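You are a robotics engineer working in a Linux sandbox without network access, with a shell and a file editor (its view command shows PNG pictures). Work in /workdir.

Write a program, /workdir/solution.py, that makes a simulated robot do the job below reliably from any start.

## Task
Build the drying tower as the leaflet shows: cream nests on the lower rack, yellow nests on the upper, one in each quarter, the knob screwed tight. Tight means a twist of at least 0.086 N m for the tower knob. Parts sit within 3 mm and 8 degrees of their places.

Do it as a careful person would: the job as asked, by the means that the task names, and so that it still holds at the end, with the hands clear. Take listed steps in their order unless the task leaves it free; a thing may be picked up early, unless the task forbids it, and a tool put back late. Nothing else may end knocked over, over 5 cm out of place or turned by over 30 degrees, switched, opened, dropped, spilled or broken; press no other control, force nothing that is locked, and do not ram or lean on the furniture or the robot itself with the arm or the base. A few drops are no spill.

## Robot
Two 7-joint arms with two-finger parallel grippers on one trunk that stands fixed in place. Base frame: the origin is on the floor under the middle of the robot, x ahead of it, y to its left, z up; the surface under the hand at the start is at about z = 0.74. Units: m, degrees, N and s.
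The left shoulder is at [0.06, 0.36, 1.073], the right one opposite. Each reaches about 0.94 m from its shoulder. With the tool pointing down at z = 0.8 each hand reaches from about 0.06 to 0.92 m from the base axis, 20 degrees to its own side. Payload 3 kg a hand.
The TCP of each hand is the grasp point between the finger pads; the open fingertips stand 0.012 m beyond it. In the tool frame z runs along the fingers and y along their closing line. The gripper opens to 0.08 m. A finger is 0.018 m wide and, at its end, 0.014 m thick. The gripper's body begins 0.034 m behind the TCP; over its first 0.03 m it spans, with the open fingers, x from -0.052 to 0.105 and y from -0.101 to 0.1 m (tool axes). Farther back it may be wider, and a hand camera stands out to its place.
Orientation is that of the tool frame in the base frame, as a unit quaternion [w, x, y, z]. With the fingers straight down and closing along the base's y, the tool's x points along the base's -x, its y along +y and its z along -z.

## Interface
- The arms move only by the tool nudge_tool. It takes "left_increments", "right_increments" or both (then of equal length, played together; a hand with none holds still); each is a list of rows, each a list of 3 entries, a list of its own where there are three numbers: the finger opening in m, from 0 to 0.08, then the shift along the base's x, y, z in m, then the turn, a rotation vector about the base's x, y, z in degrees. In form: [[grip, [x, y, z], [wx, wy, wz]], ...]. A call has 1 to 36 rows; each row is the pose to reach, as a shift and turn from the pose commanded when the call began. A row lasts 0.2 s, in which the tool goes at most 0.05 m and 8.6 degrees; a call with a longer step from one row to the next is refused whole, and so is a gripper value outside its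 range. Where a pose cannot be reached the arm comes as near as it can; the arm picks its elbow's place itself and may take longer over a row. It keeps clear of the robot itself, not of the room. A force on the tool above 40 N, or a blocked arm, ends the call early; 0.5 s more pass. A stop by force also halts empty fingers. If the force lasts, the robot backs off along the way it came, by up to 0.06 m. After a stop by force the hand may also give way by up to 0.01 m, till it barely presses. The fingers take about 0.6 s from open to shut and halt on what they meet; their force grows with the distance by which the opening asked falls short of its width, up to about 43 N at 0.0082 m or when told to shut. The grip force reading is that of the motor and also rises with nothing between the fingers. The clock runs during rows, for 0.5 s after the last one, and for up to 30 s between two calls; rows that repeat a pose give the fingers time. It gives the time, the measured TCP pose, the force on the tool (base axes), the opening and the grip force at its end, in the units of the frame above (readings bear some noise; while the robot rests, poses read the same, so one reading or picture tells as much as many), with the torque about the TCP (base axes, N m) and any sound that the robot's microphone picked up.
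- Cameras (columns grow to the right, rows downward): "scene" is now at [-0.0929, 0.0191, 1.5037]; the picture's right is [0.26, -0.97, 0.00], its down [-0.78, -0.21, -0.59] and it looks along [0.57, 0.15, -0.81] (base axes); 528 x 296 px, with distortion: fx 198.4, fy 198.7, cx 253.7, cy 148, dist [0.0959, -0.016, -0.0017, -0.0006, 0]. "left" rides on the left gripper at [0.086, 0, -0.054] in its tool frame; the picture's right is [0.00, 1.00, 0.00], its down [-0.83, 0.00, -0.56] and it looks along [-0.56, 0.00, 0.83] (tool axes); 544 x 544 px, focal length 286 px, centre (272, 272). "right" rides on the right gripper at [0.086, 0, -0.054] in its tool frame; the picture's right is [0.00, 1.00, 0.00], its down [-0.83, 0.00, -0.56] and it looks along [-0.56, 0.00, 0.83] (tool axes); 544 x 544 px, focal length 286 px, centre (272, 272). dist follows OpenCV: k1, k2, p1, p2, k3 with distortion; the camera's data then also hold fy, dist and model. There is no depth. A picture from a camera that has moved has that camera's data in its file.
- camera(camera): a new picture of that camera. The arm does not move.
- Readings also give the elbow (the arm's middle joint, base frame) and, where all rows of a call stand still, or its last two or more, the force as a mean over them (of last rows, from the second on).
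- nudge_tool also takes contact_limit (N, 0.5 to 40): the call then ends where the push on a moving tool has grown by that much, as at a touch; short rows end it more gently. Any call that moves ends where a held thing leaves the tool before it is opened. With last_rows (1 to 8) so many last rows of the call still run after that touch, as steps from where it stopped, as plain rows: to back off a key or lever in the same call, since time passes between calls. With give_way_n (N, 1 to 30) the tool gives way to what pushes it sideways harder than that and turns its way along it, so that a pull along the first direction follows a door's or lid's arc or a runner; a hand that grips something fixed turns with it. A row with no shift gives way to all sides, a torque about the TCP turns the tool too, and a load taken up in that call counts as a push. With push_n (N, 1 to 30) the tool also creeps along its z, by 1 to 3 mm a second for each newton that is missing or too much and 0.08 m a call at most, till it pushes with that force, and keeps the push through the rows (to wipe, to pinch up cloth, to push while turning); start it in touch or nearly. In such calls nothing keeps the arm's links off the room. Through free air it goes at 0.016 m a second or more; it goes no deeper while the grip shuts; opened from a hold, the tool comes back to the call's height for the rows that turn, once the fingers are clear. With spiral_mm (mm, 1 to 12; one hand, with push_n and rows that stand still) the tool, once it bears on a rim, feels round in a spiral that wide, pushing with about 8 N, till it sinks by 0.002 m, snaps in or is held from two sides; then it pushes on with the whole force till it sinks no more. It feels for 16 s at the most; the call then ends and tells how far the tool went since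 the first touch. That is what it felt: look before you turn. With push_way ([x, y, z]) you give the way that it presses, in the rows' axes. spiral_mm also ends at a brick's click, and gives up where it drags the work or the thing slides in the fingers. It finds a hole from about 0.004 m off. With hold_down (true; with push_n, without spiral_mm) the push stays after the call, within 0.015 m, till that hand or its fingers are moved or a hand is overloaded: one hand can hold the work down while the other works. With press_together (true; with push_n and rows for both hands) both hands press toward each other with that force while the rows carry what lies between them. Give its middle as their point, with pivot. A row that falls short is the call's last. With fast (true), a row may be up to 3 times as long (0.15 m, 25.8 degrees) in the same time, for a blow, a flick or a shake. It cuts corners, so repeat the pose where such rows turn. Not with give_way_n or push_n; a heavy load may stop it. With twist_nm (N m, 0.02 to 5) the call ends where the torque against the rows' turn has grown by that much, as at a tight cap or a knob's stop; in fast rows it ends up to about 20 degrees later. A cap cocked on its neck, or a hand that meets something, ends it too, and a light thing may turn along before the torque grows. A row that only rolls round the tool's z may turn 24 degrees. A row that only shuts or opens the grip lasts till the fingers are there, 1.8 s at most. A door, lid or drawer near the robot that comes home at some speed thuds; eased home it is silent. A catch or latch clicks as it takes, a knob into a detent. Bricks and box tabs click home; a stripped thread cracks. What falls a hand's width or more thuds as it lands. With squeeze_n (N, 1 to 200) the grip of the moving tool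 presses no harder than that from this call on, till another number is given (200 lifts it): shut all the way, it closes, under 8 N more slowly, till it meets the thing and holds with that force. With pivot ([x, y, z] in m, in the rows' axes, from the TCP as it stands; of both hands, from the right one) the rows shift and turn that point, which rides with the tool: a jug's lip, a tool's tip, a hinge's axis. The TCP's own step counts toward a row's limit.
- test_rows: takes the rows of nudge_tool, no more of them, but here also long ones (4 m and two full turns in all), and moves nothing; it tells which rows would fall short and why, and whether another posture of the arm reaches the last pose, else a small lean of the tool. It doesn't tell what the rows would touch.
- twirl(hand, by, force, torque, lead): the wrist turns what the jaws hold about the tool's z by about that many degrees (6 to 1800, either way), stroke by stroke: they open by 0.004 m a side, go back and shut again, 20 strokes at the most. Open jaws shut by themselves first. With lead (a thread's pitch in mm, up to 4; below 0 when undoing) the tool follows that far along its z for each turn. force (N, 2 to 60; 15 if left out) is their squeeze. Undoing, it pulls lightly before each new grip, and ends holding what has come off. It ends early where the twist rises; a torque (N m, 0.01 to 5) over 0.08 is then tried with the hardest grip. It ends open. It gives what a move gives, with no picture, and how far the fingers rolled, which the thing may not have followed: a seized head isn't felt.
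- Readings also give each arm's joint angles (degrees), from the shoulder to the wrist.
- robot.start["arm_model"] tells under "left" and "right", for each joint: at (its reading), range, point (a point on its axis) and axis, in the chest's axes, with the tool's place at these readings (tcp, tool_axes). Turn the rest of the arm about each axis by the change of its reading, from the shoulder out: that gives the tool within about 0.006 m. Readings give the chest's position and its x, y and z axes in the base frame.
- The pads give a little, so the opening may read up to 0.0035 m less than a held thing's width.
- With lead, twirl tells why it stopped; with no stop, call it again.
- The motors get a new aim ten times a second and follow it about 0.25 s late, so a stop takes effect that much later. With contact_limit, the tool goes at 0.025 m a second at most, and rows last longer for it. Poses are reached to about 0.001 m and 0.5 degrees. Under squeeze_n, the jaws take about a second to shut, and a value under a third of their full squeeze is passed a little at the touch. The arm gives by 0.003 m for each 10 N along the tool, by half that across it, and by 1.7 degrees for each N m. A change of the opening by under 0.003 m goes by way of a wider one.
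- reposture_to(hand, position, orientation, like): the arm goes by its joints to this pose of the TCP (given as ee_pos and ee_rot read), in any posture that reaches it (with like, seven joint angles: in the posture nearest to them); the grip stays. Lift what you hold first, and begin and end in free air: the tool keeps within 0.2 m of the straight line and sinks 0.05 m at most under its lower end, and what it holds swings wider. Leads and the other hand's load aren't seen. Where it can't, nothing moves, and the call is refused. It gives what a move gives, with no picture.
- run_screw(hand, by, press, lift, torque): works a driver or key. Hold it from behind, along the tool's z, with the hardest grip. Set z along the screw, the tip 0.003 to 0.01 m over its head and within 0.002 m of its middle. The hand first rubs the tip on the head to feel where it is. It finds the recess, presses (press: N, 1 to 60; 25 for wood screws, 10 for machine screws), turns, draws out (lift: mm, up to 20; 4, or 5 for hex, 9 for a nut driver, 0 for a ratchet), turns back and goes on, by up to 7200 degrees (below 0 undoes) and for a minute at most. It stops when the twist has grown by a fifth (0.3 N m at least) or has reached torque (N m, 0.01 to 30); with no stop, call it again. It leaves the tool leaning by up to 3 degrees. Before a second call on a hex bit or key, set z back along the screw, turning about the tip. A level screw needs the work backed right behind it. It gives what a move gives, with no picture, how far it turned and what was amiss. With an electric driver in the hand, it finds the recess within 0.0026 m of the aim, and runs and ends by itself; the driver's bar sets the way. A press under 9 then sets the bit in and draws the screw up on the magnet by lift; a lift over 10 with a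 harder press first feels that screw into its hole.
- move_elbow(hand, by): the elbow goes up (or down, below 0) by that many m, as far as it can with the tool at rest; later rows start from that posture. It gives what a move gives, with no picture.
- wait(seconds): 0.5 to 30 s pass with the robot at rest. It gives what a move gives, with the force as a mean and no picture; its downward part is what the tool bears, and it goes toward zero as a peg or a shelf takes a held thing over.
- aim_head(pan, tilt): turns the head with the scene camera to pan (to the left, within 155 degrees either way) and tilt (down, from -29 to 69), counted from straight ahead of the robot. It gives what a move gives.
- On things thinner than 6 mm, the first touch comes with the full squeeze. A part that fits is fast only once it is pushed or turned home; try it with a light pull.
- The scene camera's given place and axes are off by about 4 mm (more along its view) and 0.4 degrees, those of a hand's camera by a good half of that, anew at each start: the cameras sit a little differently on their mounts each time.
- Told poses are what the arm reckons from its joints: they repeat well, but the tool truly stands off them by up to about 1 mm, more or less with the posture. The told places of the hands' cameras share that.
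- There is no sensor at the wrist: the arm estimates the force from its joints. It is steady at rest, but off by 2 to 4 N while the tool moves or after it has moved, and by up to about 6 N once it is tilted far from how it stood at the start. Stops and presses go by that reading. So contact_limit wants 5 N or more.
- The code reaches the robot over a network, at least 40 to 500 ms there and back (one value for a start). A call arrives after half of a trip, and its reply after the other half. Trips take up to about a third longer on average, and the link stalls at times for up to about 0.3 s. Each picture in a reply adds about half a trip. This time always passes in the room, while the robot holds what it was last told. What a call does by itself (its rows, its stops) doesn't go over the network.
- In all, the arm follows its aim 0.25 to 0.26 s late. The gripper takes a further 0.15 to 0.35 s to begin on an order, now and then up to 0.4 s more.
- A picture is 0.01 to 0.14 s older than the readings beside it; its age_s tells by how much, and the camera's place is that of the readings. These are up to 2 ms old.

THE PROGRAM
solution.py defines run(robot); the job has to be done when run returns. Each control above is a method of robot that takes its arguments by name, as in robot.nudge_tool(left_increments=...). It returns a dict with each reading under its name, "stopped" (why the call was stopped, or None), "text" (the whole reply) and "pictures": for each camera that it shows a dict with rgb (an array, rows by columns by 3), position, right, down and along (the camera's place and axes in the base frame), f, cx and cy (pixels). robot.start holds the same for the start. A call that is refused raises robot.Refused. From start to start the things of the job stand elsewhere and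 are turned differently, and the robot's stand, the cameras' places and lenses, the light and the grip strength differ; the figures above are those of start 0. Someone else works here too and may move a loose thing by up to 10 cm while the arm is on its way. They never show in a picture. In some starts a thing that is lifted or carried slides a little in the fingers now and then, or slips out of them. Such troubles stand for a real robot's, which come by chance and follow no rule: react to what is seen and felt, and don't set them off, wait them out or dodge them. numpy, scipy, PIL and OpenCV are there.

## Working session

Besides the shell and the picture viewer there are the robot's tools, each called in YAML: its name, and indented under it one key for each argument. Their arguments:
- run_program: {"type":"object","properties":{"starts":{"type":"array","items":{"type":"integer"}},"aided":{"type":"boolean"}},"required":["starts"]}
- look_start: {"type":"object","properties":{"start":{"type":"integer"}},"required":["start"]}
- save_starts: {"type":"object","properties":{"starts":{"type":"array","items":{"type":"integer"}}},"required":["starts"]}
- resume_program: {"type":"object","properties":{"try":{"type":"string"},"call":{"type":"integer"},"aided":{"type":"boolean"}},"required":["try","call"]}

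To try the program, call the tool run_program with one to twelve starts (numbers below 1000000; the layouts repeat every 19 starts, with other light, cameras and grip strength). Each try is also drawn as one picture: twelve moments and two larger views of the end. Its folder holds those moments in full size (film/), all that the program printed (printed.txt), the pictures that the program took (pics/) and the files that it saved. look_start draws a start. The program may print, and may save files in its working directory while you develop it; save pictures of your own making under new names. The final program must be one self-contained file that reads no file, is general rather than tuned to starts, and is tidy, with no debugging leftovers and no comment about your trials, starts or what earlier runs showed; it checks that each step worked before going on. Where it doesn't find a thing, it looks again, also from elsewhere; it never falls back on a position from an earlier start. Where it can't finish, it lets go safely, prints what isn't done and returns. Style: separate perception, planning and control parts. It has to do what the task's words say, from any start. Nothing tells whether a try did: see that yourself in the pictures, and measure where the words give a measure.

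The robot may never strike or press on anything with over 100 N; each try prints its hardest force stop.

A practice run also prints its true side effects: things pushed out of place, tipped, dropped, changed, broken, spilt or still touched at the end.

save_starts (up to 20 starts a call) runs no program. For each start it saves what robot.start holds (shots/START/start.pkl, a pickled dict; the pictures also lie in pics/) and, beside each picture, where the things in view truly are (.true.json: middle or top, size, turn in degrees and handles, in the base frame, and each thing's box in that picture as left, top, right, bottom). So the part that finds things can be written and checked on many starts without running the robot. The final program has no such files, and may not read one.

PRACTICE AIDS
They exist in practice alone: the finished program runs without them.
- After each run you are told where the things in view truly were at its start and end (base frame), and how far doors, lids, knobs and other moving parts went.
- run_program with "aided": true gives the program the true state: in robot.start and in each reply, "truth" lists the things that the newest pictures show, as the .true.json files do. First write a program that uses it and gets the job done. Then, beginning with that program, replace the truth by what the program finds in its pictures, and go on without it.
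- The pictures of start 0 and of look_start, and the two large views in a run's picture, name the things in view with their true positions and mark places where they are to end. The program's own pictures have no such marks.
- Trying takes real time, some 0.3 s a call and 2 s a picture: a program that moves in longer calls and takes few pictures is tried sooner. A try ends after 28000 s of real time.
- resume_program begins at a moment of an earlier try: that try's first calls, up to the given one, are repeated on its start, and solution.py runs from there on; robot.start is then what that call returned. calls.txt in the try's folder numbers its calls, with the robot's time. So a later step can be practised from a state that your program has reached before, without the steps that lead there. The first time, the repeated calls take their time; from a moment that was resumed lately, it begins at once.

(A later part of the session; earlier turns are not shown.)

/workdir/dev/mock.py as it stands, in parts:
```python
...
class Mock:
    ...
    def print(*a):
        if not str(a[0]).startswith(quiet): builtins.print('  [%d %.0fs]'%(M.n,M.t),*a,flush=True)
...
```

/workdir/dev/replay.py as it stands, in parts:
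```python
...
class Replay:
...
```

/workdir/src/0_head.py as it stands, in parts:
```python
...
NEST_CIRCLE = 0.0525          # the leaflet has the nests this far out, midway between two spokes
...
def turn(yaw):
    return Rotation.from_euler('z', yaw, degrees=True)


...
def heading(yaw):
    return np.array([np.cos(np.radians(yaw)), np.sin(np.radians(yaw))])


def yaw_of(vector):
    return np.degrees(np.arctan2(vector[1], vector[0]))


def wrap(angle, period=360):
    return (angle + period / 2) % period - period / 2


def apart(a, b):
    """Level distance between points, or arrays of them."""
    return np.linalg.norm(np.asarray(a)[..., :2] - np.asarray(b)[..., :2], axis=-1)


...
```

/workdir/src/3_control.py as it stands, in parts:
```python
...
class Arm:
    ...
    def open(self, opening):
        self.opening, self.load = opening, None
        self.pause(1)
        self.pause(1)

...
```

run_program:
  starts: [19,20,22,24,25,26,29,30,31,36,47,34]
  aided: true

```text
start 19: the program ran to its end; ended at 922 s after 387 calls; force stops 0; side effects: none; picture: runs/017_start19/film.png
truly, at the start (base frame, m): tower foot middle [0.574, 0.09, 0.796], turned -101.0 degrees; pink mesh rack middle [0.408, 0.353, 0.75], turned -90.0 degrees; cream steamed nest middle [0.369, -0.069, 0.748], turned 12.0 degrees; cream steamed nest middle [0.559, -0.09, 0.748], turned 50.0 degrees; cream steamed nest middle [0.437, 0.047, 0.748], turned -3.0 degrees; cream steamed nest middle [0.722, 0.038, 0.748], turned -102.0 degrees; pink mesh rack middle [0.642, 0.33, 0.75], turned -68.0 degrees; yellow steamed nest middle [0.471, -0.063, 0.748], turned -176.0 degrees; yellow steamed nest middle [0.371, -0.237, 0.748], turned 54.0 degrees;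 yellow steamed nest middle [0.636, -0.181, 0.748], turned -101.0 degrees; yellow steamed nest middle [0.795, -0.126, 0.748], turned 15.0 degrees; bamboo spacer middle [0.485, 0.209, 0.757], turned 74.0 degrees; tower knob middle [0.335, 0.094, 0.757], turned -47.0 degrees; leaflet middle [0.873, 0.154, 0.873], turned -90.0 degrees; ribbed sleeve middle [0.55, 0.58, 0.759], turned -90.0 degrees; lid middle [0.638, -0.6, 0.888], turned -90.0 degrees
truly, at the end (base frame, m): tower foot middle [0.576, 0.087, 0.796], turned -106.0 degrees; pink mesh rack middle [0.576, 0.087, 0.828], turned -5.0 degrees; cream steamed nest middle [0.537, 0.053, 0.776], turned -132.0 degrees; pink mesh rack middle [0.576, 0.087, 0.774], turned -95.0 degrees; yellow steamed nest middle [0.616, 0.12, 0.83], turned -171.0 degrees; yellow steamed nest middle [0.61, 0.047, 0.83], turned 64.0 degrees; yellow steamed nest middle [0.542, 0.127, 0.83], turned -106.0 degrees; yellow steamed nest middle [0.536, 0.053, 0.83], turned 130.0 degrees; tower knob middle [0.576, 0.087, 0.855], turned -69.0 degrees; slotted ribbon die middle [0.44, 0.58, 0.747], turned -60.0 degrees; lid middle [0.638, -0.6, 0.888], turned -90.0 degrees; ribbed sleeve middle [0.55, 0.58, 0.759], turned -90.0 degrees; brass noodle die middle [0.4, 0.66, 0.747], turned -90.0 degrees; sample tin middle [0.638, -0.6, 0.84], turned -90.0 degrees; pipe barrel middle [0.62, 0.67, 0.792], turned -90.0 degrees; lock ring middle [0.4, 0.75, 0.748], turned -90.0 degrees
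troubles 1 | [387 922s] The tower is built and its knob is tight. | cpu 36

start 20: the program ran to its end; ended at 932 s after 426 calls; force stops 0; side effects: none; picture: runs/017_start20/film.png
truly, at the start (base frame, m): tower foot middle [0.474, 0.124, 0.796], turned -100.0 degrees; pink mesh rack middle [0.335, 0.395, 0.75], turned 100.0 degrees; cream steamed nest middle [0.374, -0.079, 0.748], turned 109.0 degrees; cream steamed nest middle [0.672, 0.143, 0.748], turned 85.0 degrees; cream steamed nest middle [0.357, -0.19, 0.748], turned -151.0 degrees; cream steamed nest middle [0.472, -0.188, 0.748], turned 34.0 degrees; pink mesh rack middle [0.569, 0.389, 0.75], turned -86.0 degrees; yellow steamed nest middle [0.561, -0.082, 0.748], turned 17.0 degrees; yellow steamed nest middle [0.328, 0.164, 0.748], turned 155.0 degrees; yellow steamed nest middle [0.646, 0.013, 0.748], turned -51.0 degrees; yellow steamed nest middle [0.692, -0.133, 0.748], turned 122.0 degrees; bamboo spacer middle [0.328, 0.024, 0.757], turned -100.0 degrees; tower knob middle [0.535, -0.002, 0.757], turned -150.0 degrees; leaflet middle [0.823, 0.189, 0.873], turned -90.0 degrees; ribbed sleeve middle [0.5, 0.63, 0.759], turned -90.0 degrees; slotted ribbon die middle [0.39, 0.63, 0.747], turned -60.0 degrees
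truly, at the end (base frame, m): tower foot middle [0.472, 0.121, 0.796], turned -101.0 degrees; pink mesh rack middle [0.472, 0.12, 0.828], turned 90.0 degrees; cream steamed nest middle [0.436, 0.085, 0.776], turned -172.0 degrees; pink mesh rack middle [0.472, 0.121, 0.774], turned -91.0 degrees; yellow steamed nest middle [0.435, 0.157, 0.83], turned 33.0 degrees; yellow steamed nest middle [0.435, 0.083, 0.83], turned 41.0 degrees; yellow steamed nest middle [0.51, 0.084, 0.83], turned -105.0 degrees; yellow steamed nest middle [0.508, 0.159, 0.83], turned 118.0 degrees; tower knob middle [0.472, 0.121, 0.855], turned 173.0 degrees; lid middle [0.588, -0.55, 0.888], turned -90.0 degrees; sample tin middle [0.588, -0.55, 0.84], turned -90.0 degrees; slotted ribbon die middle [0.39, 0.63, 0.747], turned -60.0 degrees; ribbed sleeve middle [0.5, 0.63, 0.759], turned -90.0 degrees; brass noodle die middle [0.35, 0.71, 0.747], turned -90.0 degrees; lid middle [0.808, -0.45, 1.067], turned -80.0 degrees; pipe barrel middle [0.57, 0.72, 0.792], turned -90.0 degrees
troubles 1 | [426 932s] The tower is built and its knob is tight. | cpu 45

start 22: the program ran to its end; ended at 795 s after 357 calls; force stops 0; side effects: none; picture: runs/017_start22/film.png
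truly, at the start (base frame, m): tower foot middle [0.567, -0.051, 0.796], turned -59.0 degrees; pink mesh rack middle [0.47, 0.324, 0.75], turned -91.0 degrees; cream steamed nest middle [0.494, -0.353, 0.748], turned 138.0 degrees; cream steamed nest middle [0.742, -0.122, 0.748], turned 9.0 degrees; cream steamed nest middle [0.568, -0.243, 0.748], turned 118.0 degrees; cream steamed nest middle [0.79, -0.259, 0.748], turned -17.0 degrees; pink mesh rack middle [0.688, 0.266, 0.75], turned -92.0 degrees; yellow steamed nest middle [0.648, -0.305, 0.748], turned 88.0 degrees; yellow steamed nest middle [0.398, -0.277, 0.748], turned -82.0 degrees; yellow steamed nest middle [0.419, -0.141, 0.748], turned 103.0 degrees; yellow steamed nest middle [0.752, 0.121, 0.748], turned -170.0 degrees; bamboo spacer middle [0.408, 0.123, 0.757], turned 31.0 degrees; tower knob middle [0.502, 0.148, 0.757], turned -6.0 degrees; ribbed sleeve middle [0.6, 0.48, 0.759], turned -90.0 degrees; slotted ribbon die middle [0.49, 0.48, 0.747], turned -60.0 degrees; pipe barrel middle [0.67, 0.57, 0.792], turned -90.0 degrees
truly, at the end (base frame, m): tower foot middle [0.566, -0.053, 0.796], turned -69.0 degrees; pink mesh rack middle [0.567, -0.053, 0.828], turned -100.0 degrees; cream steamed nest middle [0.596, -0.096, 0.776], turned 154.0 degrees; cream steamed nest middle [0.536, -0.012, 0.776], turned 148.0 degrees; cream steamed nest middle [0.524, -0.084, 0.776], turned 109.0 degrees; pink mesh rack middle [0.567, -0.053, 0.774], turned -99.0 degrees; yellow steamed nest middle [0.536, -0.011, 0.83], turned 84.0 degrees; yellow steamed nest middle [0.597, -0.097, 0.83], turned -88.0 degrees; yellow steamed nest middle [0.61, -0.023, 0.83], turned 113.0 degrees; yellow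 steamed nest middle [0.524, -0.083, 0.83], turned 74.0 degrees; tower knob middle [0.566, -0.053, 0.855], turned -28.0 degrees; slotted ribbon die middle [0.49, 0.48, 0.747], turned -60.0 degrees; brass noodle die middle [0.45, 0.56, 0.747], turned -90.0 degrees; ribbed sleeve middle [0.6, 0.48, 0.759], turned -90.0 degrees; lock ring middle [0.45, 0.65, 0.748], turned -90.0 degrees; pipe barrel middle [0.67, 0.57, 0.792], turned -90.0 degrees
troubles 0 | [357 795s] The tower is built and its knob is tight. | cpu 32

start 24: the program ran to its end; ended at 920 s after 422 calls; force stops 0; side effects: none; picture: runs/017_start24/film.png
truly, at the start (base frame, m): tower foot middle [0.789, 0.085, 0.796], turned 158.0 degrees; pink mesh rack middle [0.538, 0.293, 0.75], turned 111.0 degrees; cream steamed nest middle [0.516, -0.069, 0.748], turned -159.0 degrees; cream steamed nest middle [0.718, -0.074, 0.748], turned -64.0 degrees; cream steamed nest middle [0.511, -0.288, 0.748], turned -122.0 degrees; cream steamed nest middle [0.772, -0.264, 0.748], turned -19.0 degrees; pink mesh rack middle [0.792, 0.34, 0.75], turned -80.0 degrees; yellow steamed nest middle [0.594, -0.155, 0.748], turned -161.0 degrees; yellow steamed nest middle [0.82, -0.149, 0.748], turned -175.0 degrees; yellow steamed nest middle [0.677, -0.186, 0.748], turned -112.0 degrees; yellow steamed nest middle [0.652, 0.037, 0.748], turned 0.0 degrees; bamboo spacer middle [0.628, 0.1, 0.757], turned 155.0 degrees; tower knob middle [0.545, 0.072, 0.757], turned -90.0 degrees; slotted ribbon die middle [0.59, 0.53, 0.747], turned -60.0 degrees
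truly, at the end (base frame, m): tower foot middle [0.655, 0.041, 0.796], turned 157.0 degrees; pink mesh rack middle [0.655, 0.041, 0.774], turned 88.0 degrees; cream steamed nest middle [0.619, 0.079, 0.776], turned -96.0 degrees; cream steamed nest middle [0.617, 0.004, 0.776], turned 33.0 degrees; cream steamed nest middle [0.691, 0.003, 0.776], turned -20.0 degrees; pink mesh rack middle [0.655, 0.041, 0.828], turned -92.0 degrees; yellow steamed nest middle [0.694, 0.076, 0.83], turned -148.0 degrees; yellow steamed nest middle [0.617, 0.005, 0.83], turned -146.0 degrees; yellow steamed nest middle [0.619, 0.079, 0.83], turned -119.0 degrees; yellow steamed nest middle [0.692, 0.003, 0.83], turned -17.0 degrees; tower knob middle [0.655, 0.041, 0.855], turned -137.0 degrees; slotted ribbon die middle [0.59, 0.53, 0.747], turned -60.0 degrees; brass noodle die middle [0.55, 0.61, 0.747], turned -90.0 degrees; lock ring middle [0.55, 0.7, 0.748], turned -90.0 degrees; ribbed sleeve middle [0.7, 0.53, 0.759], turned -90.0 degrees
troubles 0 | [422 920s] The tower is built and its knob is tight. | cpu 36

start 25: the program ran to its end; ended at 884 s after 372 calls; force stops 0; side effects: none; picture: runs/017_start25/film.png
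truly, at the start (base frame, m): tower foot middle [0.679, -0.023, 0.796], turned 88.0 degrees; pink mesh rack middle [0.525, 0.304, 0.75], turned -84.0 degrees; cream steamed nest middle [0.455, -0.1, 0.748], turned 88.0 degrees; cream steamed nest middle [0.611, -0.299, 0.748], turned -102.0 degrees; cream steamed nest middle [0.519, -0.231, 0.748], turned -106.0 degrees; cream steamed nest middle [0.532, 0.103, 0.748], turned -4.0 degrees; pink mesh rack middle [0.738, 0.271, 0.75], turned -73.0 degrees; yellow steamed nest middle [0.781, -0.22, 0.748], turned -22.0 degrees; yellow steamed nest middle [0.436, -0.244, 0.748], turned -40.0 degrees; yellow steamed nest middle [0.802, -0.001, 0.748], turned -124.0 degrees; yellow steamed nest middle [0.814, -0.11, 0.748], turned -105.0 degrees; bamboo spacer middle [0.615, -0.147, 0.757], turned -177.0 degrees; tower knob middle [0.43, 0.025, 0.757], turned -27.0 degrees; ribbed sleeve middle [0.65, 0.53, 0.759], turned -90.0 degrees; slotted ribbon die middle [0.54, 0.53, 0.747], turned -60.0 degrees; brass noodle die middle [0.5, 0.61, 0.747], turned -90.0 degrees
truly, at the end (base frame, m): tower foot middle [0.678, -0.024, 0.796], turned 79.0 degrees; pink mesh rack middle [0.677, -0.025, 0.828], turned -99.0 degrees; cream steamed nest middle [0.634, -0.056, 0.776], turned 64.0 degrees; cream steamed nest middle [0.646, 0.018, 0.776], turned -29.0 degrees; cream steamed nest middle [0.708, -0.067, 0.776], turned -160.0 degrees; pink mesh rack middle [0.677, -0.025, 0.774], turned -99.0 degrees; yellow steamed nest middle [0.72, 0.007, 0.83], turned -46.0 degrees; yellow steamed nest middle [0.708, -0.068, 0.83], turned -53.0 degrees; yellow steamed nest middle [0.634, -0.056, 0.83], turned -17.0 degrees; yellow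 steamed nest middle [0.646, 0.018, 0.83], turned -79.0 degrees; tower knob middle [0.678, -0.024, 0.855], turned -53.0 degrees; slotted ribbon die middle [0.54, 0.53, 0.747], turned -60.0 degrees; brass noodle die middle [0.5, 0.61, 0.747], turned -90.0 degrees; ribbed sleeve middle [0.65, 0.53, 0.759], turned -90.0 degrees; lock ring middle [0.5, 0.7, 0.748], turned -90.0 degrees
troubles 0 | [372 884s] The tower is built and its knob is tight. | cpu 32

start 26: the program ran to its end; ended at 840 s after 368 calls; force stops 0; side effects: none; picture: runs/017_start26/film.png
truly, at the start (base frame, m): tower foot middle [0.642, -0.087, 0.796], turned 98.0 degrees; pink mesh rack middle [0.416, 0.223, 0.75], turned -93.0 degrees; cream steamed nest middle [0.505, 0.031, 0.748], turned 106.0 degrees; cream steamed nest middle [0.46, -0.053, 0.748], turned -34.0 degrees; cream steamed nest middle [0.527, -0.341, 0.748], turned -123.0 degrees; cream steamed nest middle [0.69, -0.28, 0.748], turned -153.0 degrees; pink mesh rack middle [0.653, 0.142, 0.75], turned -90.0 degrees; yellow steamed nest middle [0.362, -0.039, 0.748], turned 133.0 degrees; yellow steamed nest middle [0.438, -0.384, 0.748], turned 166.0 degrees; yellow steamed nest middle [0.609, -0.356, 0.748], turned 179.0 degrees; yellow steamed nest middle [0.501, -0.227, 0.748], turned 149.0 degrees; bamboo spacer middle [0.376, 0.036, 0.757], turned -107.0 degrees; tower knob middle [0.421, -0.234, 0.757], turned -95.0 degrees; ribbed sleeve middle [0.55, 0.43, 0.759], turned -90.0 degrees; slotted ribbon die middle [0.44, 0.43, 0.747], turned -60.0 degrees; pipe barrel middle [0.62, 0.52, 0.792], turned -90.0 degrees
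truly, at the end (base frame, m): tower foot middle [0.644, -0.089, 0.796], turned 96.0 degrees; pink mesh rack middle [0.644, -0.09, 0.828], turned -92.0 degrees; cream steamed nest middle [0.606, -0.125, 0.776], turned 30.0 degrees; cream steamed nest middle [0.681, -0.127, 0.776], turned -82.0 degrees; cream steamed nest middle [0.61, -0.052, 0.776], turned -160.0 degrees; pink mesh rack middle [0.645, -0.089, 0.774], turned -92.0 degrees; yellow steamed nest middle [0.606, -0.126, 0.83], turned 135.0 degrees; yellow steamed nest middle [0.679, -0.129, 0.83], turned 179.0 degrees; yellow steamed nest middle [0.684, -0.054, 0.83], turned -178.0 degrees; yellow steamed nest middle [0.608, -0.052, 0.83], turned 102.0 degrees; tower knob middle [0.644, -0.089, 0.855], turned -118.0 degrees; slotted ribbon die middle [0.44, 0.43, 0.747], turned -60.0 degrees; brass noodle die middle [0.4, 0.51, 0.747], turned -90.0 degrees; ribbed sleeve middle [0.55, 0.43, 0.759], turned -90.0 degrees; lock ring middle [0.4, 0.6, 0.748], turned -90.0 degrees; pipe barrel middle [0.62, 0.52, 0.792], turned -90.0 degrees
troubles 1 | [368 840s] The tower is built and its knob is tight. | cpu 37

start 29: the program ran to its end; ended at 968 s after 379 calls; force stops 0; side effects: none; picture: runs/017_start29/film.png
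truly, at the start (base frame, m): tower foot middle [0.628, 0.185, 0.796], turned -12.0 degrees; pink mesh rack middle [0.518, 0.468, 0.75], turned -94.0 degrees; cream steamed nest middle [0.488, -0.001, 0.748], turned -26.0 degrees; cream steamed nest middle [0.764, 0.02, 0.748], turned 64.0 degrees; cream steamed nest middle [0.687, -0.078, 0.748], turned -68.0 degrees; cream steamed nest middle [0.768, 0.163, 0.748], turned -135.0 degrees; pink mesh rack middle [0.771, 0.464, 0.75], turned -81.0 degrees; yellow steamed nest middle [0.576, 0.023, 0.748], turned 158.0 degrees; yellow steamed nest middle [0.524, -0.12, 0.748], turned -53.0 degrees; yellow steamed nest middle [0.673, 0.016, 0.748], turned -102.0 degrees; yellow steamed nest middle [0.751, -0.155, 0.748], turned 176.0 degrees; bamboo spacer middle [0.457, 0.263, 0.757], turned -104.0 degrees; tower knob middle [0.475, 0.15, 0.757], turned 3.0 degrees; slotted ribbon die middle [0.54, 0.63, 0.747], turned -60.0 degrees; ribbed sleeve middle [0.65, 0.63, 0.759], turned -90.0 degrees; leaflet middle [0.972, 0.106, 0.873], turned -91.0 degrees
truly, at the end (base frame, m): pink mesh rack middle [0.588, 0.13, 0.774], turned -104.0 degrees; cream steamed nest middle [0.544, 0.103, 0.776], turned -95.0 degrees; pink mesh rack middle [0.588, 0.13, 0.828], turned -104.0 degrees; yellow steamed nest middle [0.561, 0.175, 0.83], turned 158.0 degrees; yellow steamed nest middle [0.543, 0.103, 0.83], turned -62.0 degrees; yellow steamed nest middle [0.616, 0.085, 0.83], turned -115.0 degrees; yellow steamed nest middle [0.634, 0.157, 0.83], turned 168.0 degrees; tower knob middle [0.588, 0.13, 0.855], turned -63.0 degrees; slotted ribbon die middle [0.54, 0.63, 0.747], turned -60.0 degrees; lid middle [0.738,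 -0.55, 0.888], turned -90.0 degrees; brass noodle die middle [0.5, 0.71, 0.747], turned -90.0 degrees; sample tin middle [0.738, -0.55, 0.84], turned -90.0 degrees; ribbed sleeve middle [0.65, 0.63, 0.759], turned -90.0 degrees
troubles 1 | [379 968s] The tower is built and its knob is tight. | cpu 39

start 30: the program ran to its end; ended at 952 s after 402 calls; force stops 0; side effects: none; picture: runs/017_start30/film.png
truly, at the start (base frame, m): tower foot middle [0.55, 0.063, 0.796], turned -76.0 degrees; pink mesh rack middle [0.369, 0.381, 0.75], turned 4.0 degrees; cream steamed nest middle [0.621, -0.064, 0.748], turned 1.0 degrees; cream steamed nest middle [0.361, -0.152, 0.748], turned 142.0 degrees; cream steamed nest middle [0.472, -0.287, 0.748], turned 29.0 degrees; cream steamed nest middle [0.651, -0.261, 0.748], turned -113.0 degrees; pink mesh rack middle [0.584, 0.37, 0.75], turned 3.0 degrees; yellow steamed nest middle [0.327, 0.147, 0.748], turned -51.0 degrees; yellow steamed nest middle [0.415, 0.056, 0.748], turned -80.0 degrees; yellow steamed nest middle [0.368, -0.256, 0.748], turned -16.0 degrees; yellow steamed nest middle [0.447, -0.106, 0.748], turned 76.0 degrees; bamboo spacer middle [0.427, 0.166, 0.757], turned 65.0 degrees; tower knob middle [0.398, -0.033, 0.757], turned -132.0 degrees; leaflet middle [0.828, 0.033, 0.873], turned -91.0 degrees; sunflower oil bottle middle [0.808, -0.55, 0.936], turned -80.0 degrees; ribbed sleeve middle [0.5, 0.53, 0.759], turned -90.0 degrees
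truly, at the end (base frame, m): tower foot middle [0.552, 0.061, 0.796], turned -81.0 degrees; pink mesh rack middle [0.552, 0.06, 0.828], turned 86.0 degrees; cream steamed nest middle [0.514, 0.026, 0.776], turned 82.0 degrees; cream steamed nest middle [0.519, 0.101, 0.776], turned -151.0 degrees; pink mesh rack middle [0.552, 0.061, 0.774], turned -4.0 degrees; yellow steamed nest middle [0.593, 0.095, 0.83], turned -70.0 degrees; yellow steamed nest middle [0.586, 0.022, 0.83], turned -9.0 degrees; yellow steamed nest middle [0.517, 0.101, 0.83], turned -15.0 degrees; yellow steamed nest middle [0.512, 0.026, 0.83], turned -173.0 degrees; tower knob middle [0.552, 0.061, 0.855], turned -151.0 degrees; slotted ribbon die middle [0.39, 0.53, 0.747], turned -60.0 degrees; ribbed sleeve middle [0.5, 0.53, 0.759], turned -90.0 degrees; lid middle [0.588, -0.65, 0.888], turned -90.0 degrees; brass noodle die middle [0.35, 0.61, 0.747], turned -90.0 degrees; sample tin middle [0.588, -0.65, 0.84], turned -90.0 degrees; pipe barrel middle [0.57, 0.62, 0.792], turned -90.0 degrees
troubles 0 | [402 952s] The tower is built and its knob is tight. | cpu 35

start 31: the program ran to its end; ended at 879 s after 366 calls; force stops 0; side effects: none; picture: runs/017_start31/film.png
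truly, at the start (base frame, m): tower foot middle [0.569, 0.068, 0.796], turned 92.0 degrees; pink mesh rack middle [0.519, 0.291, 0.75], turned 39.0 degrees; cream steamed nest middle [0.45, -0.166, 0.748], turned 17.0 degrees; cream steamed nest middle [0.743, -0.209, 0.748], turned 6.0 degrees; cream steamed nest middle [0.591, -0.233, 0.748], turned 3.0 degrees; cream steamed nest middle [0.682, -0.289, 0.748], turned -77.0 degrees; pink mesh rack middle [0.771, 0.327, 0.75], turned 87.0 degrees; yellow steamed nest middle [0.789, 0.007, 0.748], turned 162.0 degrees; yellow steamed nest middle [0.513, -0.278, 0.748], turned -110.0 degrees; yellow steamed nest middle [0.666, -0.19, 0.748], turned -101.0 degrees; yellow steamed nest middle [0.844, -0.265, 0.748], turned -41.0 degrees; bamboo spacer middle [0.548, -0.091, 0.757], turned 51.0 degrees; tower knob middle [0.698, -0.117, 0.757], turned 150.0 degrees
truly, at the end (base frame, m): tower foot middle [0.572, 0.065, 0.796], turned 87.0 degrees; pink mesh rack middle [0.572, 0.065, 0.774], turned -5.0 degrees; cream steamed nest middle [0.539, 0.106, 0.776], turned 6.0 degrees; cream steamed nest middle [0.532, 0.03, 0.776], turned 43.0 degrees; pink mesh rack middle [0.573, 0.064, 0.828], turned 85.0 degrees; yellow steamed nest middle [0.532, 0.031, 0.83], turned 72.0 degrees; yellow steamed nest middle [0.54, 0.105, 0.83], turned -110.0 degrees; yellow steamed nest middle [0.613, 0.097, 0.83], turned -93.0 degrees; yellow steamed nest middle [0.607, 0.025, 0.83], turned -12.0 degrees; tower knob middle [0.572, 0.065, 0.855], turned 133.0 degrees; slotted ribbon die middle [0.54, 0.53, 0.747], turned -60.0 degrees; brass noodle die middle [0.5, 0.61, 0.747], turned -90.0 degrees; ribbed sleeve middle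 [0.65, 0.53, 0.759], turned -90.0 degrees; lock ring middle [0.5, 0.7, 0.748], turned -90.0 degrees
troubles 0 | [366 879s] The tower is built and its knob is tight. | cpu 33

start 36: the program ran to its end; ended at 931 s after 410 calls; force stops 0; side effects: none; picture: runs/017_start36/film.png
truly, at the start (base frame, m): tower foot middle [0.727, 0.018, 0.796], turned 31.0 degrees; pink mesh rack middle [0.517, 0.352, 0.75], turned -85.0 degrees; cream steamed nest middle [0.472, 0.049, 0.748], turned 79.0 degrees; cream steamed nest middle [0.492, -0.097, 0.748], turned -127.0 degrees; cream steamed nest middle [0.638, -0.155, 0.748], turned -104.0 degrees; cream steamed nest middle [0.777, -0.132, 0.748], turned -1.0 degrees; pink mesh rack middle [0.727, 0.28, 0.75], turned -86.0 degrees; yellow steamed nest middle [0.577, 0.076, 0.748], turned -179.0 degrees; yellow steamed nest middle [0.712, -0.206, 0.748], turned -178.0 degrees; yellow steamed nest middle [0.466, -0.208, 0.748], turned 56.0 degrees; yellow steamed nest middle [0.803, -0.288, 0.748], turned 31.0 degrees; bamboo spacer middle [0.588, 0.017, 0.757], turned 152.0 degrees; tower knob middle [0.59, 0.177, 0.757], turned 131.0 degrees; slotted ribbon die middle [0.54, 0.53, 0.747], turned -60.0 degrees
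truly, at the end (base frame, m): tower foot middle [0.679, -0.001, 0.796], turned 27.0 degrees; pink mesh rack middle [0.679, 0.0, 0.828], turned -94.0 degrees; cream steamed nest middle [0.639, -0.035, 0.776], turned 79.0 degrees; cream steamed nest middle [0.645, 0.038, 0.776], turned -160.0 degrees; cream steamed nest middle [0.712, -0.041, 0.776], turned 96.0 degrees; pink mesh rack middle [0.679, -0.001, 0.774], turned -95.0 degrees; yellow steamed nest middle [0.713, -0.042, 0.83], turned 112.0 degrees; yellow steamed nest middle [0.644, 0.039, 0.83], turned 173.0 degrees; yellow steamed nest middle [0.718, 0.034, 0.83], turned 47.0 degrees; yellow steamed nest middle [0.639, -0.034, 0.83], turned 126.0 degrees; tower knob middle [0.679, -0.001, 0.855], turned 113.0 degrees; slotted ribbon die middle [0.54, 0.53, 0.747], turned -60.0 degrees; brass noodle die middle [0.5, 0.61, 0.747], turned -90.0 degrees; ribbed sleeve middle [0.65, 0.53, 0.759], turned -90.0 degrees; lock ring middle [0.5, 0.7, 0.748], turned -90.0 degrees
troubles 0 | [410 931s] The tower is built and its knob is tight. | cpu 38

start 47: the program ran to its end; ended at 913 s after 411 calls; force stops 0; side effects: none; picture: runs/017_start47/film.png
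truly, at the start (base frame, m): tower foot middle [0.548, 0.047, 0.796], turned -95.0 degrees; pink mesh rack middle [0.414, 0.372, 0.75], turned -12.0 degrees; cream steamed nest middle [0.41, 0.019, 0.748], turned 159.0 degrees; cream steamed nest middle [0.684, -0.118, 0.748], turned 107.0 degrees; cream steamed nest middle [0.45, -0.241, 0.748], turned 160.0 degrees; cream steamed nest middle [0.73, -0.233, 0.748], turned 68.0 degrees; pink mesh rack middle [0.652, 0.284, 0.75], turned -91.0 degrees; yellow steamed nest middle [0.632, -0.211, 0.748], turned 3.0 degrees; yellow steamed nest middle [0.451, -0.089, 0.748], turned 15.0 degrees; yellow steamed nest middle [0.365, -0.238, 0.748], turned -97.0 degrees; yellow steamed nest middle [0.583, -0.083, 0.748], turned -168.0 degrees; bamboo spacer middle [0.518, 0.194, 0.757], turned 167.0 degrees; tower knob middle [0.391, 0.133, 0.757], turned 37.0 degrees; ribbed sleeve middle [0.55, 0.53, 0.759], turned -90.0 degrees; slotted ribbon die middle [0.44, 0.53, 0.747], turned -60.0 degrees; sunflower oil bottle middle [0.858, -0.55, 0.936], turned -80.0 degrees
truly, at the end (base frame, m): tower foot middle [0.542, 0.052, 0.796], turned -125.0 degrees; pink mesh rack middle [0.542, 0.052, 0.828], turned -30.0 degrees; cream steamed nest middle [0.492, 0.039, 0.776], turned 3.0 degrees; pink mesh rack middle [0.542, 0.052, 0.774], turned -121.0 degrees; yellow steamed nest middle [0.53, 0.103, 0.83], turned -17.0 degrees; yellow steamed nest middle [0.492, 0.038, 0.83], turned 133.0 degrees; yellow steamed nest middle [0.558, 0.002, 0.83], turned -137.0 degrees; yellow steamed nest middle [0.593, 0.064, 0.83], turned 117.0 degrees; tower knob middle [0.542, 0.052, 0.855], turned -11.0 degrees; slotted ribbon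 die middle [0.44, 0.53, 0.747], turned -60.0 degrees; brass noodle die middle [0.4, 0.61, 0.747], turned -90.0 degrees; ribbed sleeve middle [0.55, 0.53, 0.759], turned -90.0 degrees; lid middle [0.638, -0.65, 0.888], turned -90.0 degrees; sample tin middle [0.638, -0.65, 0.84], turned -90.0 degrees; pipe barrel middle [0.62, 0.62, 0.792], turned -90.0 degrees; lock ring middle [0.4, 0.7, 0.748], turned -90.0 degrees
troubles 0 | [411 913s] The tower is built and its knob is tight. | cpu 35

start 34: the program ran to its end; ended at 1028 s after 416 calls; force stops 0; side effects: none; picture: runs/017_start34/film.png
truly, at the start (base frame, m): tower foot middle [0.726, 0.095, 0.796], turned 170.0 degrees; pink mesh rack middle [0.524, 0.42, 0.75], turned -94.0 degrees; cream steamed nest middle [0.727, -0.04, 0.748], turned -96.0 degrees; cream steamed nest middle [0.676, -0.166, 0.748], turned 97.0 degrees; cream steamed nest middle [0.658, -0.254, 0.748], turned -60.0 degrees; cream steamed nest middle [0.592, 0.195, 0.748], turned 134.0 degrees; pink mesh rack middle [0.753, 0.356, 0.75], turned -88.0 degrees; yellow steamed nest middle [0.611, -0.047, 0.748], turned -110.0 degrees; yellow steamed nest middle [0.588, -0.136, 0.748], turned 38.0 degrees; yellow steamed nest middle [0.75, -0.137, 0.748], turned -7.0 degrees; yellow steamed nest middle [0.868, -0.157, 0.748], turned -68.0 degrees; bamboo spacer middle [0.585, 0.046, 0.757], turned 173.0 degrees; tower knob middle [0.513, -0.152, 0.757], turned -126.0 degrees; ribbed sleeve middle [0.65, 0.58, 0.759], turned -90.0 degrees; slotted ribbon die middle [0.54, 0.58, 0.747], turned -60.0 degrees
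truly, at the end (base frame, m): tower foot middle [0.566, 0.068, 0.796], turned 173.0 degrees; pink mesh rack middle [0.566, 0.068, 0.828], turned -86.0 degrees; cream steamed nest middle [0.527, 0.103, 0.776], turned -76.0 degrees; cream steamed nest middle [0.533, 0.03, 0.776], turned 110.0 degrees; pink mesh rack middle [0.566, 0.069, 0.774], turned -86.0 degrees; yellow steamed nest middle [0.607, 0.034, 0.83], turned -85.0 degrees; yellow steamed nest middle [0.532, 0.029, 0.83], turned 38.0 degrees; yellow steamed nest middle [0.6, 0.109, 0.83], turned 12.0 degrees; yellow steamed nest middle [0.527, 0.103, 0.83], turned -169.0 degrees; tower knob middle [0.566, 0.068, 0.855], turned -145.0 degrees; slotted ribbon die middle [0.54, 0.58, 0.747], turned -60.0 degrees; brass noodle die middle [0.5, 0.66, 0.747], turned -90.0 degrees; ribbed sleeve middle [0.65, 0.58, 0.759], turned -90.0 degrees; lid middle [0.738, -0.6, 0.888], turned -90.0 degrees
troubles 0 | [416 1028s] The tower is built and its knob is tight. | cpu 37
```

```bash
cd /workdir; for f in runs/017_*; do echo == $f; grep -v "in hand\|force on the tool changed\|stock\|nest lies\|seated\|went [69]\.[0-9] mm down the rod.$\|STOPPED twirl" $f/log.txt | cut -c1-170; done
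```

```text
== runs/017_start19
[34 78s] Moving a cream nest aside.
[183 385s] The spacer went 8.3 mm down the rod.
[192 399s] Trouble: something new lies by the rack.
[376 737s] The knob went 5.5 mm down the rod.
[387 922s] The tower is built and its knob is tight.
== runs/017_start20
[33 70s] Moving a cream nest aside.
[64 142s] The rack went 8.7 mm down the rod.
[158 296s] Trouble: the cream nest is not where it was.
[229 432s] Moving a knob aside.
[257 479s] Bringing a rack nearer.
[414 736s] The knob went 0.7 mm down the rod.
[415 741s] STOPPED nudge_tool stopped in row 3 (right hand): it sank and bears again, or is held from two sides; the commanded pose is now the measured one
[416 742s] The knob went 4.7 mm down the rod after the spiral, [-1.00606355 -2.89539992].
[426 932s] The tower is built and its knob is tight.
== runs/017_start22
[49 116s] The rack went 8.4 mm down the rod.
[173 319s] The spacer went 8.9 mm down the rod.
[347 611s] The knob went 5.6 mm down the rod.
[357 795s] The tower is built and its knob is tight.
== runs/017_start24
[34 73s] Moving a yellow nest aside.
[52 121s] Moving a spacer aside.
[68 144s] Moving the foot to where both hands can work on it.
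[101 199s] The rack went 8.2 mm down the rod.
[231 433s] Moving a knob aside.
[351 638s] Bringing a yellow nest nearer.
[412 741s] The knob went 5.8 mm down the rod.
[422 920s] The tower is built and its knob is tight.
== runs/017_start25
[31 67s] Moving a yellow nest aside.
[50 118s] Moving a yellow nest aside.
[189 380s] Bringing a cream nest nearer.
[362 697s] The knob went 5.5 mm down the rod.
[372 884s] The tower is built and its knob is tight.
== runs/017_start26
[51 116s] The rack went 8.5 mm down the rod.
[126 241s] Trouble: the cream nest has moved.
[359 658s] The knob went 5.5 mm down the rod.
[368 840s] The tower is built and its knob is tight.
== runs/017_start29
[34 84s] Moving a yellow nest aside.
[40 118s] Trouble: the yellow nest is not where it was.
[51 142s] Moving the foot to where both hands can work on it.
[80 201s] The rack went 8.5 mm down the rod.
[192 427s] Moving a yellow nest aside.
[209 462s] Moving a knob aside.
[370 787s] The knob went 5.4 mm down the rod.
[379 968s] The tower is built and its knob is tight.
== runs/017_start30
[185 376s] Moving a yellow nest aside.
[217 441s] Bringing a rack nearer.
[392 764s] The knob went 5.2 mm down the rod.
[402 952s] The tower is built and its knob is tight.
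== runs/017_start31
[174 359s] The rack went 8.5 mm down the rod.
[274 544s] Bringing a yellow nest nearer.
[309 609s] Bringing a yellow nest nearer.
[356 695s] The knob went 5.3 mm down the rod.
[366 879s] The tower is built and its knob is tight.
== runs/017_start34
[33 81s] Moving a spacer aside.
[53 139s] Moving the foot to where both hands can work on it.
[85 201s] The rack went 8.6 mm down the rod.
[222 466s] Moving a yellow nest aside.
[254 528s] The rack went 8.9 mm down the rod.
[366 761s] Bringing a yellow nest nearer.
[406 841s] The knob went 5.7 mm down the rod.
[416 1028s] The tower is built and its knob is tight.
== runs/017_start36
[33 74s] Moving a spacer aside.
[51 124s] Moving the foot to where both hands can work on it.
[132 264s] STOPPED nudge_tool stopped in row 1 (right hand): the held thing left the tool; the commanded pose is now the measured one
[245 464s] Moving a yellow nest aside.
[354 663s] STOPPED nudge_tool stopped in row 1 (right hand): the held thing left the tool; the commanded pose is now the measured one
[400 748s] The knob went 5.7 mm down the rod.
[410 931s] The tower is built and its knob is tight.
== runs/017_start47
[52 124s] The rack went 8.5 mm down the rod.
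[203 384s] Moving a yellow nest aside.
[371 682s] STOPPED nudge_tool stopped in row 1 (left hand): the held thing left the tool; the commanded pose is now the measured one
[399 725s] The knob went 0.9 mm down the rod.
[400 730s] STOPPED nudge_tool stopped in row 3 (left hand): it sank and bears again, or is held from two sides; the commanded pose is now the measured one
[401 731s] The knob went 5.7 mm down the rod after the spiral, [-0.82844224  3.07491462].
[411 913s] The tower is built and its knob is tight.
```

```bash
cd /workdir && cat > dev/final.py <<'EOF'
"""final.py RUNS: each nest's true error against its rack, averaged over the pictures since it was last moved, and in the last picture."""
import sys
exec(open('/workdir/dev/replay.py').read())
allv=[]
for run in sys.argv[1:]:
    R=Replay(run); hist={}; racks={}
    for i,(n,kw,r) in enumerate(R.L):
        if n!='camera': continue
        T=r.get('truth') or []; fresh={}
        for t in T:
            if 'pink mesh' in t['name'] and round(t['centre'][2],3) in(.773,.774,.775,.827,.828,.829): fresh[t['centre'][2]>.8]=t
        for t in T:
            if 'steamed' in t['name'] and t['centre'][2]>.77:
                k=fresh.get(t['centre'][2]>.8)
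                if not k: continue
                d=np.array(t['centre'][:2])-k['centre'][:2]
                if np.hypot(*d)>.08 or abs(t['centre'][2]-k['centre'][2]-.002)>.004: continue
                d=turn(-k['yaw']).apply(np.r_[d,0])[:2]; a=yaw_of(d); a+=wrap(45-a,90); e=(d-NEST_CIRCLE*heading(a))*1000
                hist.setdefault((t['name'][0],round(wrap(a))),[]).append((i,e,t['tilt']))
    out=[]
    for key,h in sorted(hist.items()):
        e=np.mean([x[1] for x in h[-2:]],0); out.append('%s%.1f(%d)'%(key[0],np.hypot(*e),len(R.L)-h[-1][0])); allv.append(np.hypot(*e))
    print(run[-11:],' '.join(out))
print('n',len(allv),'rms %.2f'%np.sqrt(np.mean(np.square(allv))),'top',np.sort(allv)[-6:].round(1))
EOF
python3 dev/final.py runs/017_* runs/015_start{4,21}; grep -h "nest lies" runs/017_*/log.txt | awk '{print $7}' | sort -n | uniq -c | awk '{printf "%s:%s ",$2,$1}'
```

```text
017_start19 c0.2(4) c0.7(4) c0.2(4) c0.8(4) y0.5(4) y0.2(4) y0.5(4) y0.3(4)
017_start20 c1.5(3) c2.0(3) c1.0(3) c1.7(3) y0.6(3) y1.7(3) y0.3(3) y0.2(3)
017_start22 c1.3(3) c0.2(3) c1.0(3) c0.5(3) y0.8(3) y0.3(3) y1.2(3) y0.2(3)
017_start24 c0.3(3) c1.0(3) c0.3(3) c1.1(3) y0.3(3) y0.6(3) y1.1(3) y1.2(3)
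017_start25 c0.9(3) c0.7(3) c0.3(3) c0.2(3) y0.6(3) y0.2(3) y0.7(3) y1.0(3)
017_start26 c1.6(2) c0.2(2) c0.6(2) c0.2(2) y0.3(2) y0.3(2) y1.2(2) y1.2(2)
017_start29 c1.4(2) c0.9(2) c1.3(2) c0.4(2) y0.1(2) y0.4(2) y0.4(2) y0.9(2)
017_start30 c0.9(3) c1.2(3) c0.7(3) c0.8(3) y1.2(3) y1.1(3) y1.0(3) y0.3(3)
017_start31 c0.6(3) c1.1(3) c0.2(3) c0.9(3) y1.1(3) y0.6(3) y0.8(3) y0.5(3)
017_start34 c0.5(3) c1.2(3) c0.5(3) c0.3(3) y0.9(3) y0.5(3) y1.3(3) y0.9(3)
017_start36 c1.2(3) c0.6(3) c0.5(3) c1.7(3) y1.1(3) y0.3(3) y1.7(3) y0.9(3)
017_start47 c1.3(3) c0.5(3) c1.1(3) c1.2(3) y0.8(3) y2.4(3) y0.9(3) y1.1(3)
/015_start4 c1.4(4) c1.0(4) c0.2(4) c0.5(4) y0.8(4) y0.8(4) y0.8(4) y0.8(4)
015_start21 c1.3(2) c0.9(2) c1.1(2) c0.4(2) y1.0(2) y1.1(2) y1.6(2) y0.9(2)
n 112 rms 0.93 top [1.7 1.7 1.7 1.7 2.  2.4]
0.1:2 0.2:2 0.3:6 0.4:9 0.5:8 0.6:11 0.7:9 0.8:11 0.9:5 1.0:10 1.1:4 1.2:7 1.3:5 1.4:5 1.5:2 1.6:3 1.7:2 1.8:5 2.0:3 2.1:6 2.2:4 2.3:1 2.4:4 2.5:1 2.6:1 2.7:1 3.3:1 3.6:1 3.9:1 
```

```bash
cd /workdir && cat > /tmp/t.py <<'EOF'
import sys
exec(open('/workdir/dev/replay.py').read())
sh=[]
for run in sorted(glob.glob('runs/017_*')+glob.glob('runs/015_*')):
    R=Replay(run); tw=[i for i,c in enumerate(R.L) if c[0]=='twirl']; a=max(i for i in R.pic if i<tw[0]); b=min(i for i in R.pic if i>tw[2])
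    def errs(i):
        T=R.L[i][2]['truth']; o={}
        for t in T:
            if 'steamed' in t['name']:
                k=[k for k in T if 'pink' in k['name'] and abs(k['centre'][2]-t['centre'][2])<.005]
                if not k: continue
                k=k[0]; d=turn(-k['yaw']).apply(np.array(t['centre'])-k['centre'])[:2]; an=yaw_of(d); an+=wrap(45-an,90); o[t['name'][0],round(wrap(an))]=(d-NEST_CIRCLE*heading(an))*1000
        return o,[t for t in T if 'pink' in t['name']][0]
    (A,ka),(B,kb)=errs(a),errs(b); d=[np.hypot(*(A[k]-B[k])) for k in A if k in B]; sh+=d
    h=R.L[tw[0]][1]['hand']; r=R.L[tw[0]-1][2]
    print(run[-11:],h[0],'turn',round(wrap(kb['yaw']-ka['yaw'],90)),'walk',round(apart(ka['centre'],kb['centre'])*1000,1),'shift',np.round(d,1).tolist(),np.round(r[h+'_joint angles']).astype(int).tolist(),np.round(R.L[tw[1]][2][h+'_joint angles']).astype(int).tolist())
EOF
python3 /tmp/t.py
```

```text
015_start21 r turn 3 walk 2.8 shift [0.1, 1.0, 0.8, 1.9, 1.4, 1.0, 0.1, 0.2] [2, 38, 28, 100, -23, 49, 11] [43, 36, -18, 100, 15, 47, 119]
015_start28 l turn -20 walk 9.2 shift [0.5, 0.7, 0.8, 0.5, 0.5, 0.3, 1.3, 0.3] [48, 22, -15, 122, 9, 37, -23] [-18, 34, 51, 121, -40, 43, -201]
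/015_start4 r turn 5 walk 3.2 shift [0.6, 0.6, 0.6, 0.4, 0.4, 0.6, 1.1, 0.4] [13, 49, 34, 83, -30, 57, -26] [47, 45, -10, 83, 9, 54, 116]
017_start19 r turn -5 walk 3.6 shift [0.4, 0.4, 1.1, 0.5, 0.6, 0.4, 1.2, 1.4] [51, 37, -12, 96, 10, 48, -55] [50, 38, -11, 96, 9, 47, 117]
017_start20 r turn -1 walk 4.5 shift [0.9, 0.7, 0.5, 0.5, 0.5, 0.7, 1.8, 0.9] [45, 29, 5, 108, -2, 43, -30] [68, 31, -20, 109, 16, 42, 119]
017_start22 l turn -9 walk 2.0 shift [1.9, 1.6, 0.4, 0.7, 1.4, 0.5, 0.7, 0.4] [27, 33, 13, 104, -10, 44, -34] [-4, 46, 49, 102, -43, 53, -197]
017_start24 l turn -2 walk 4.1 shift [0.4, 0.4, 0.4, 0.4, 0.4, 0.7, 0.4, 1.3] [45, 38, -20, 96, 16, 49, -32] [-8, 47, 44, 96, -38, 54, -192]
017_start25 l turn -9 walk 1.4 shift [0.5, 0.8, 0.4, 0.7, 0.6, 0.5, 0.7, 0.9] [21, 46, 15, 81, -13, 54, -42] [3, 54, 40, 80, -37, 60, -192]
017_start26 r turn -2 walk 2.2 shift [0.8, 0.7, 0.4, 1.3, 0.4, 0.4, 0.8, 0.4] [8, 32, 19, 106, -14, 44, -36] [40, 33, -16, 106, 12, 43, 118]
017_start29 l turn -14 walk 2.0 shift [0.9, 1.2, 1.0, 0.3, 0.2, 0.9, 1.1, 0.3] [41, 23, -17, 121, 11, 38, -55] [-23, 33, 48, 120, -38, 43, -202]
017_start30 r turn -4 walk 3.6 shift [1.6, 1.5, 0.8, 1.4, 0.9, 1.6, 1.5, 1.4] [24, 33, 18, 104, -14, 45, -11] [68, 36, -30, 105, 24, 45, 119]
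017_start31 r turn -5 walk 4.2 shift [0.4, 0.6, 1.8, 0.4, 1.4, 0.6, 0.5, 0.6] [37, 34, 4, 101, -3, 45, -48] [62, 38, -25, 99, 21, 48, 119]
017_start34 r turn 3 walk 3.6 shift [0.8, 1.0, 0.2, 1.0, 0.9, 0.8, 1.2, 0.1] [43, 34, -3, 100, 2, 46, -51] [51, 36, -12, 100, 10, 47, 115]
017_start36 l turn -4 walk 1.0 shift [0.7, 0.3, 0.6, 1.1, 1.9, 0.6, 0.6, 0.6] [39, 43, -11, 85, 9, 52, -55] [0, 52, 41, 83, -37, 58, -193]
017_start47 l turn -29 walk 7.2 shift [1.2, 0.5, 0.8, 0.6, 1.1, 0.5, 0.2, 2.0] [43, 22, -11, 121, 6, 37, -22] [-18, 34, 51, 121, -41, 43, -201]
```

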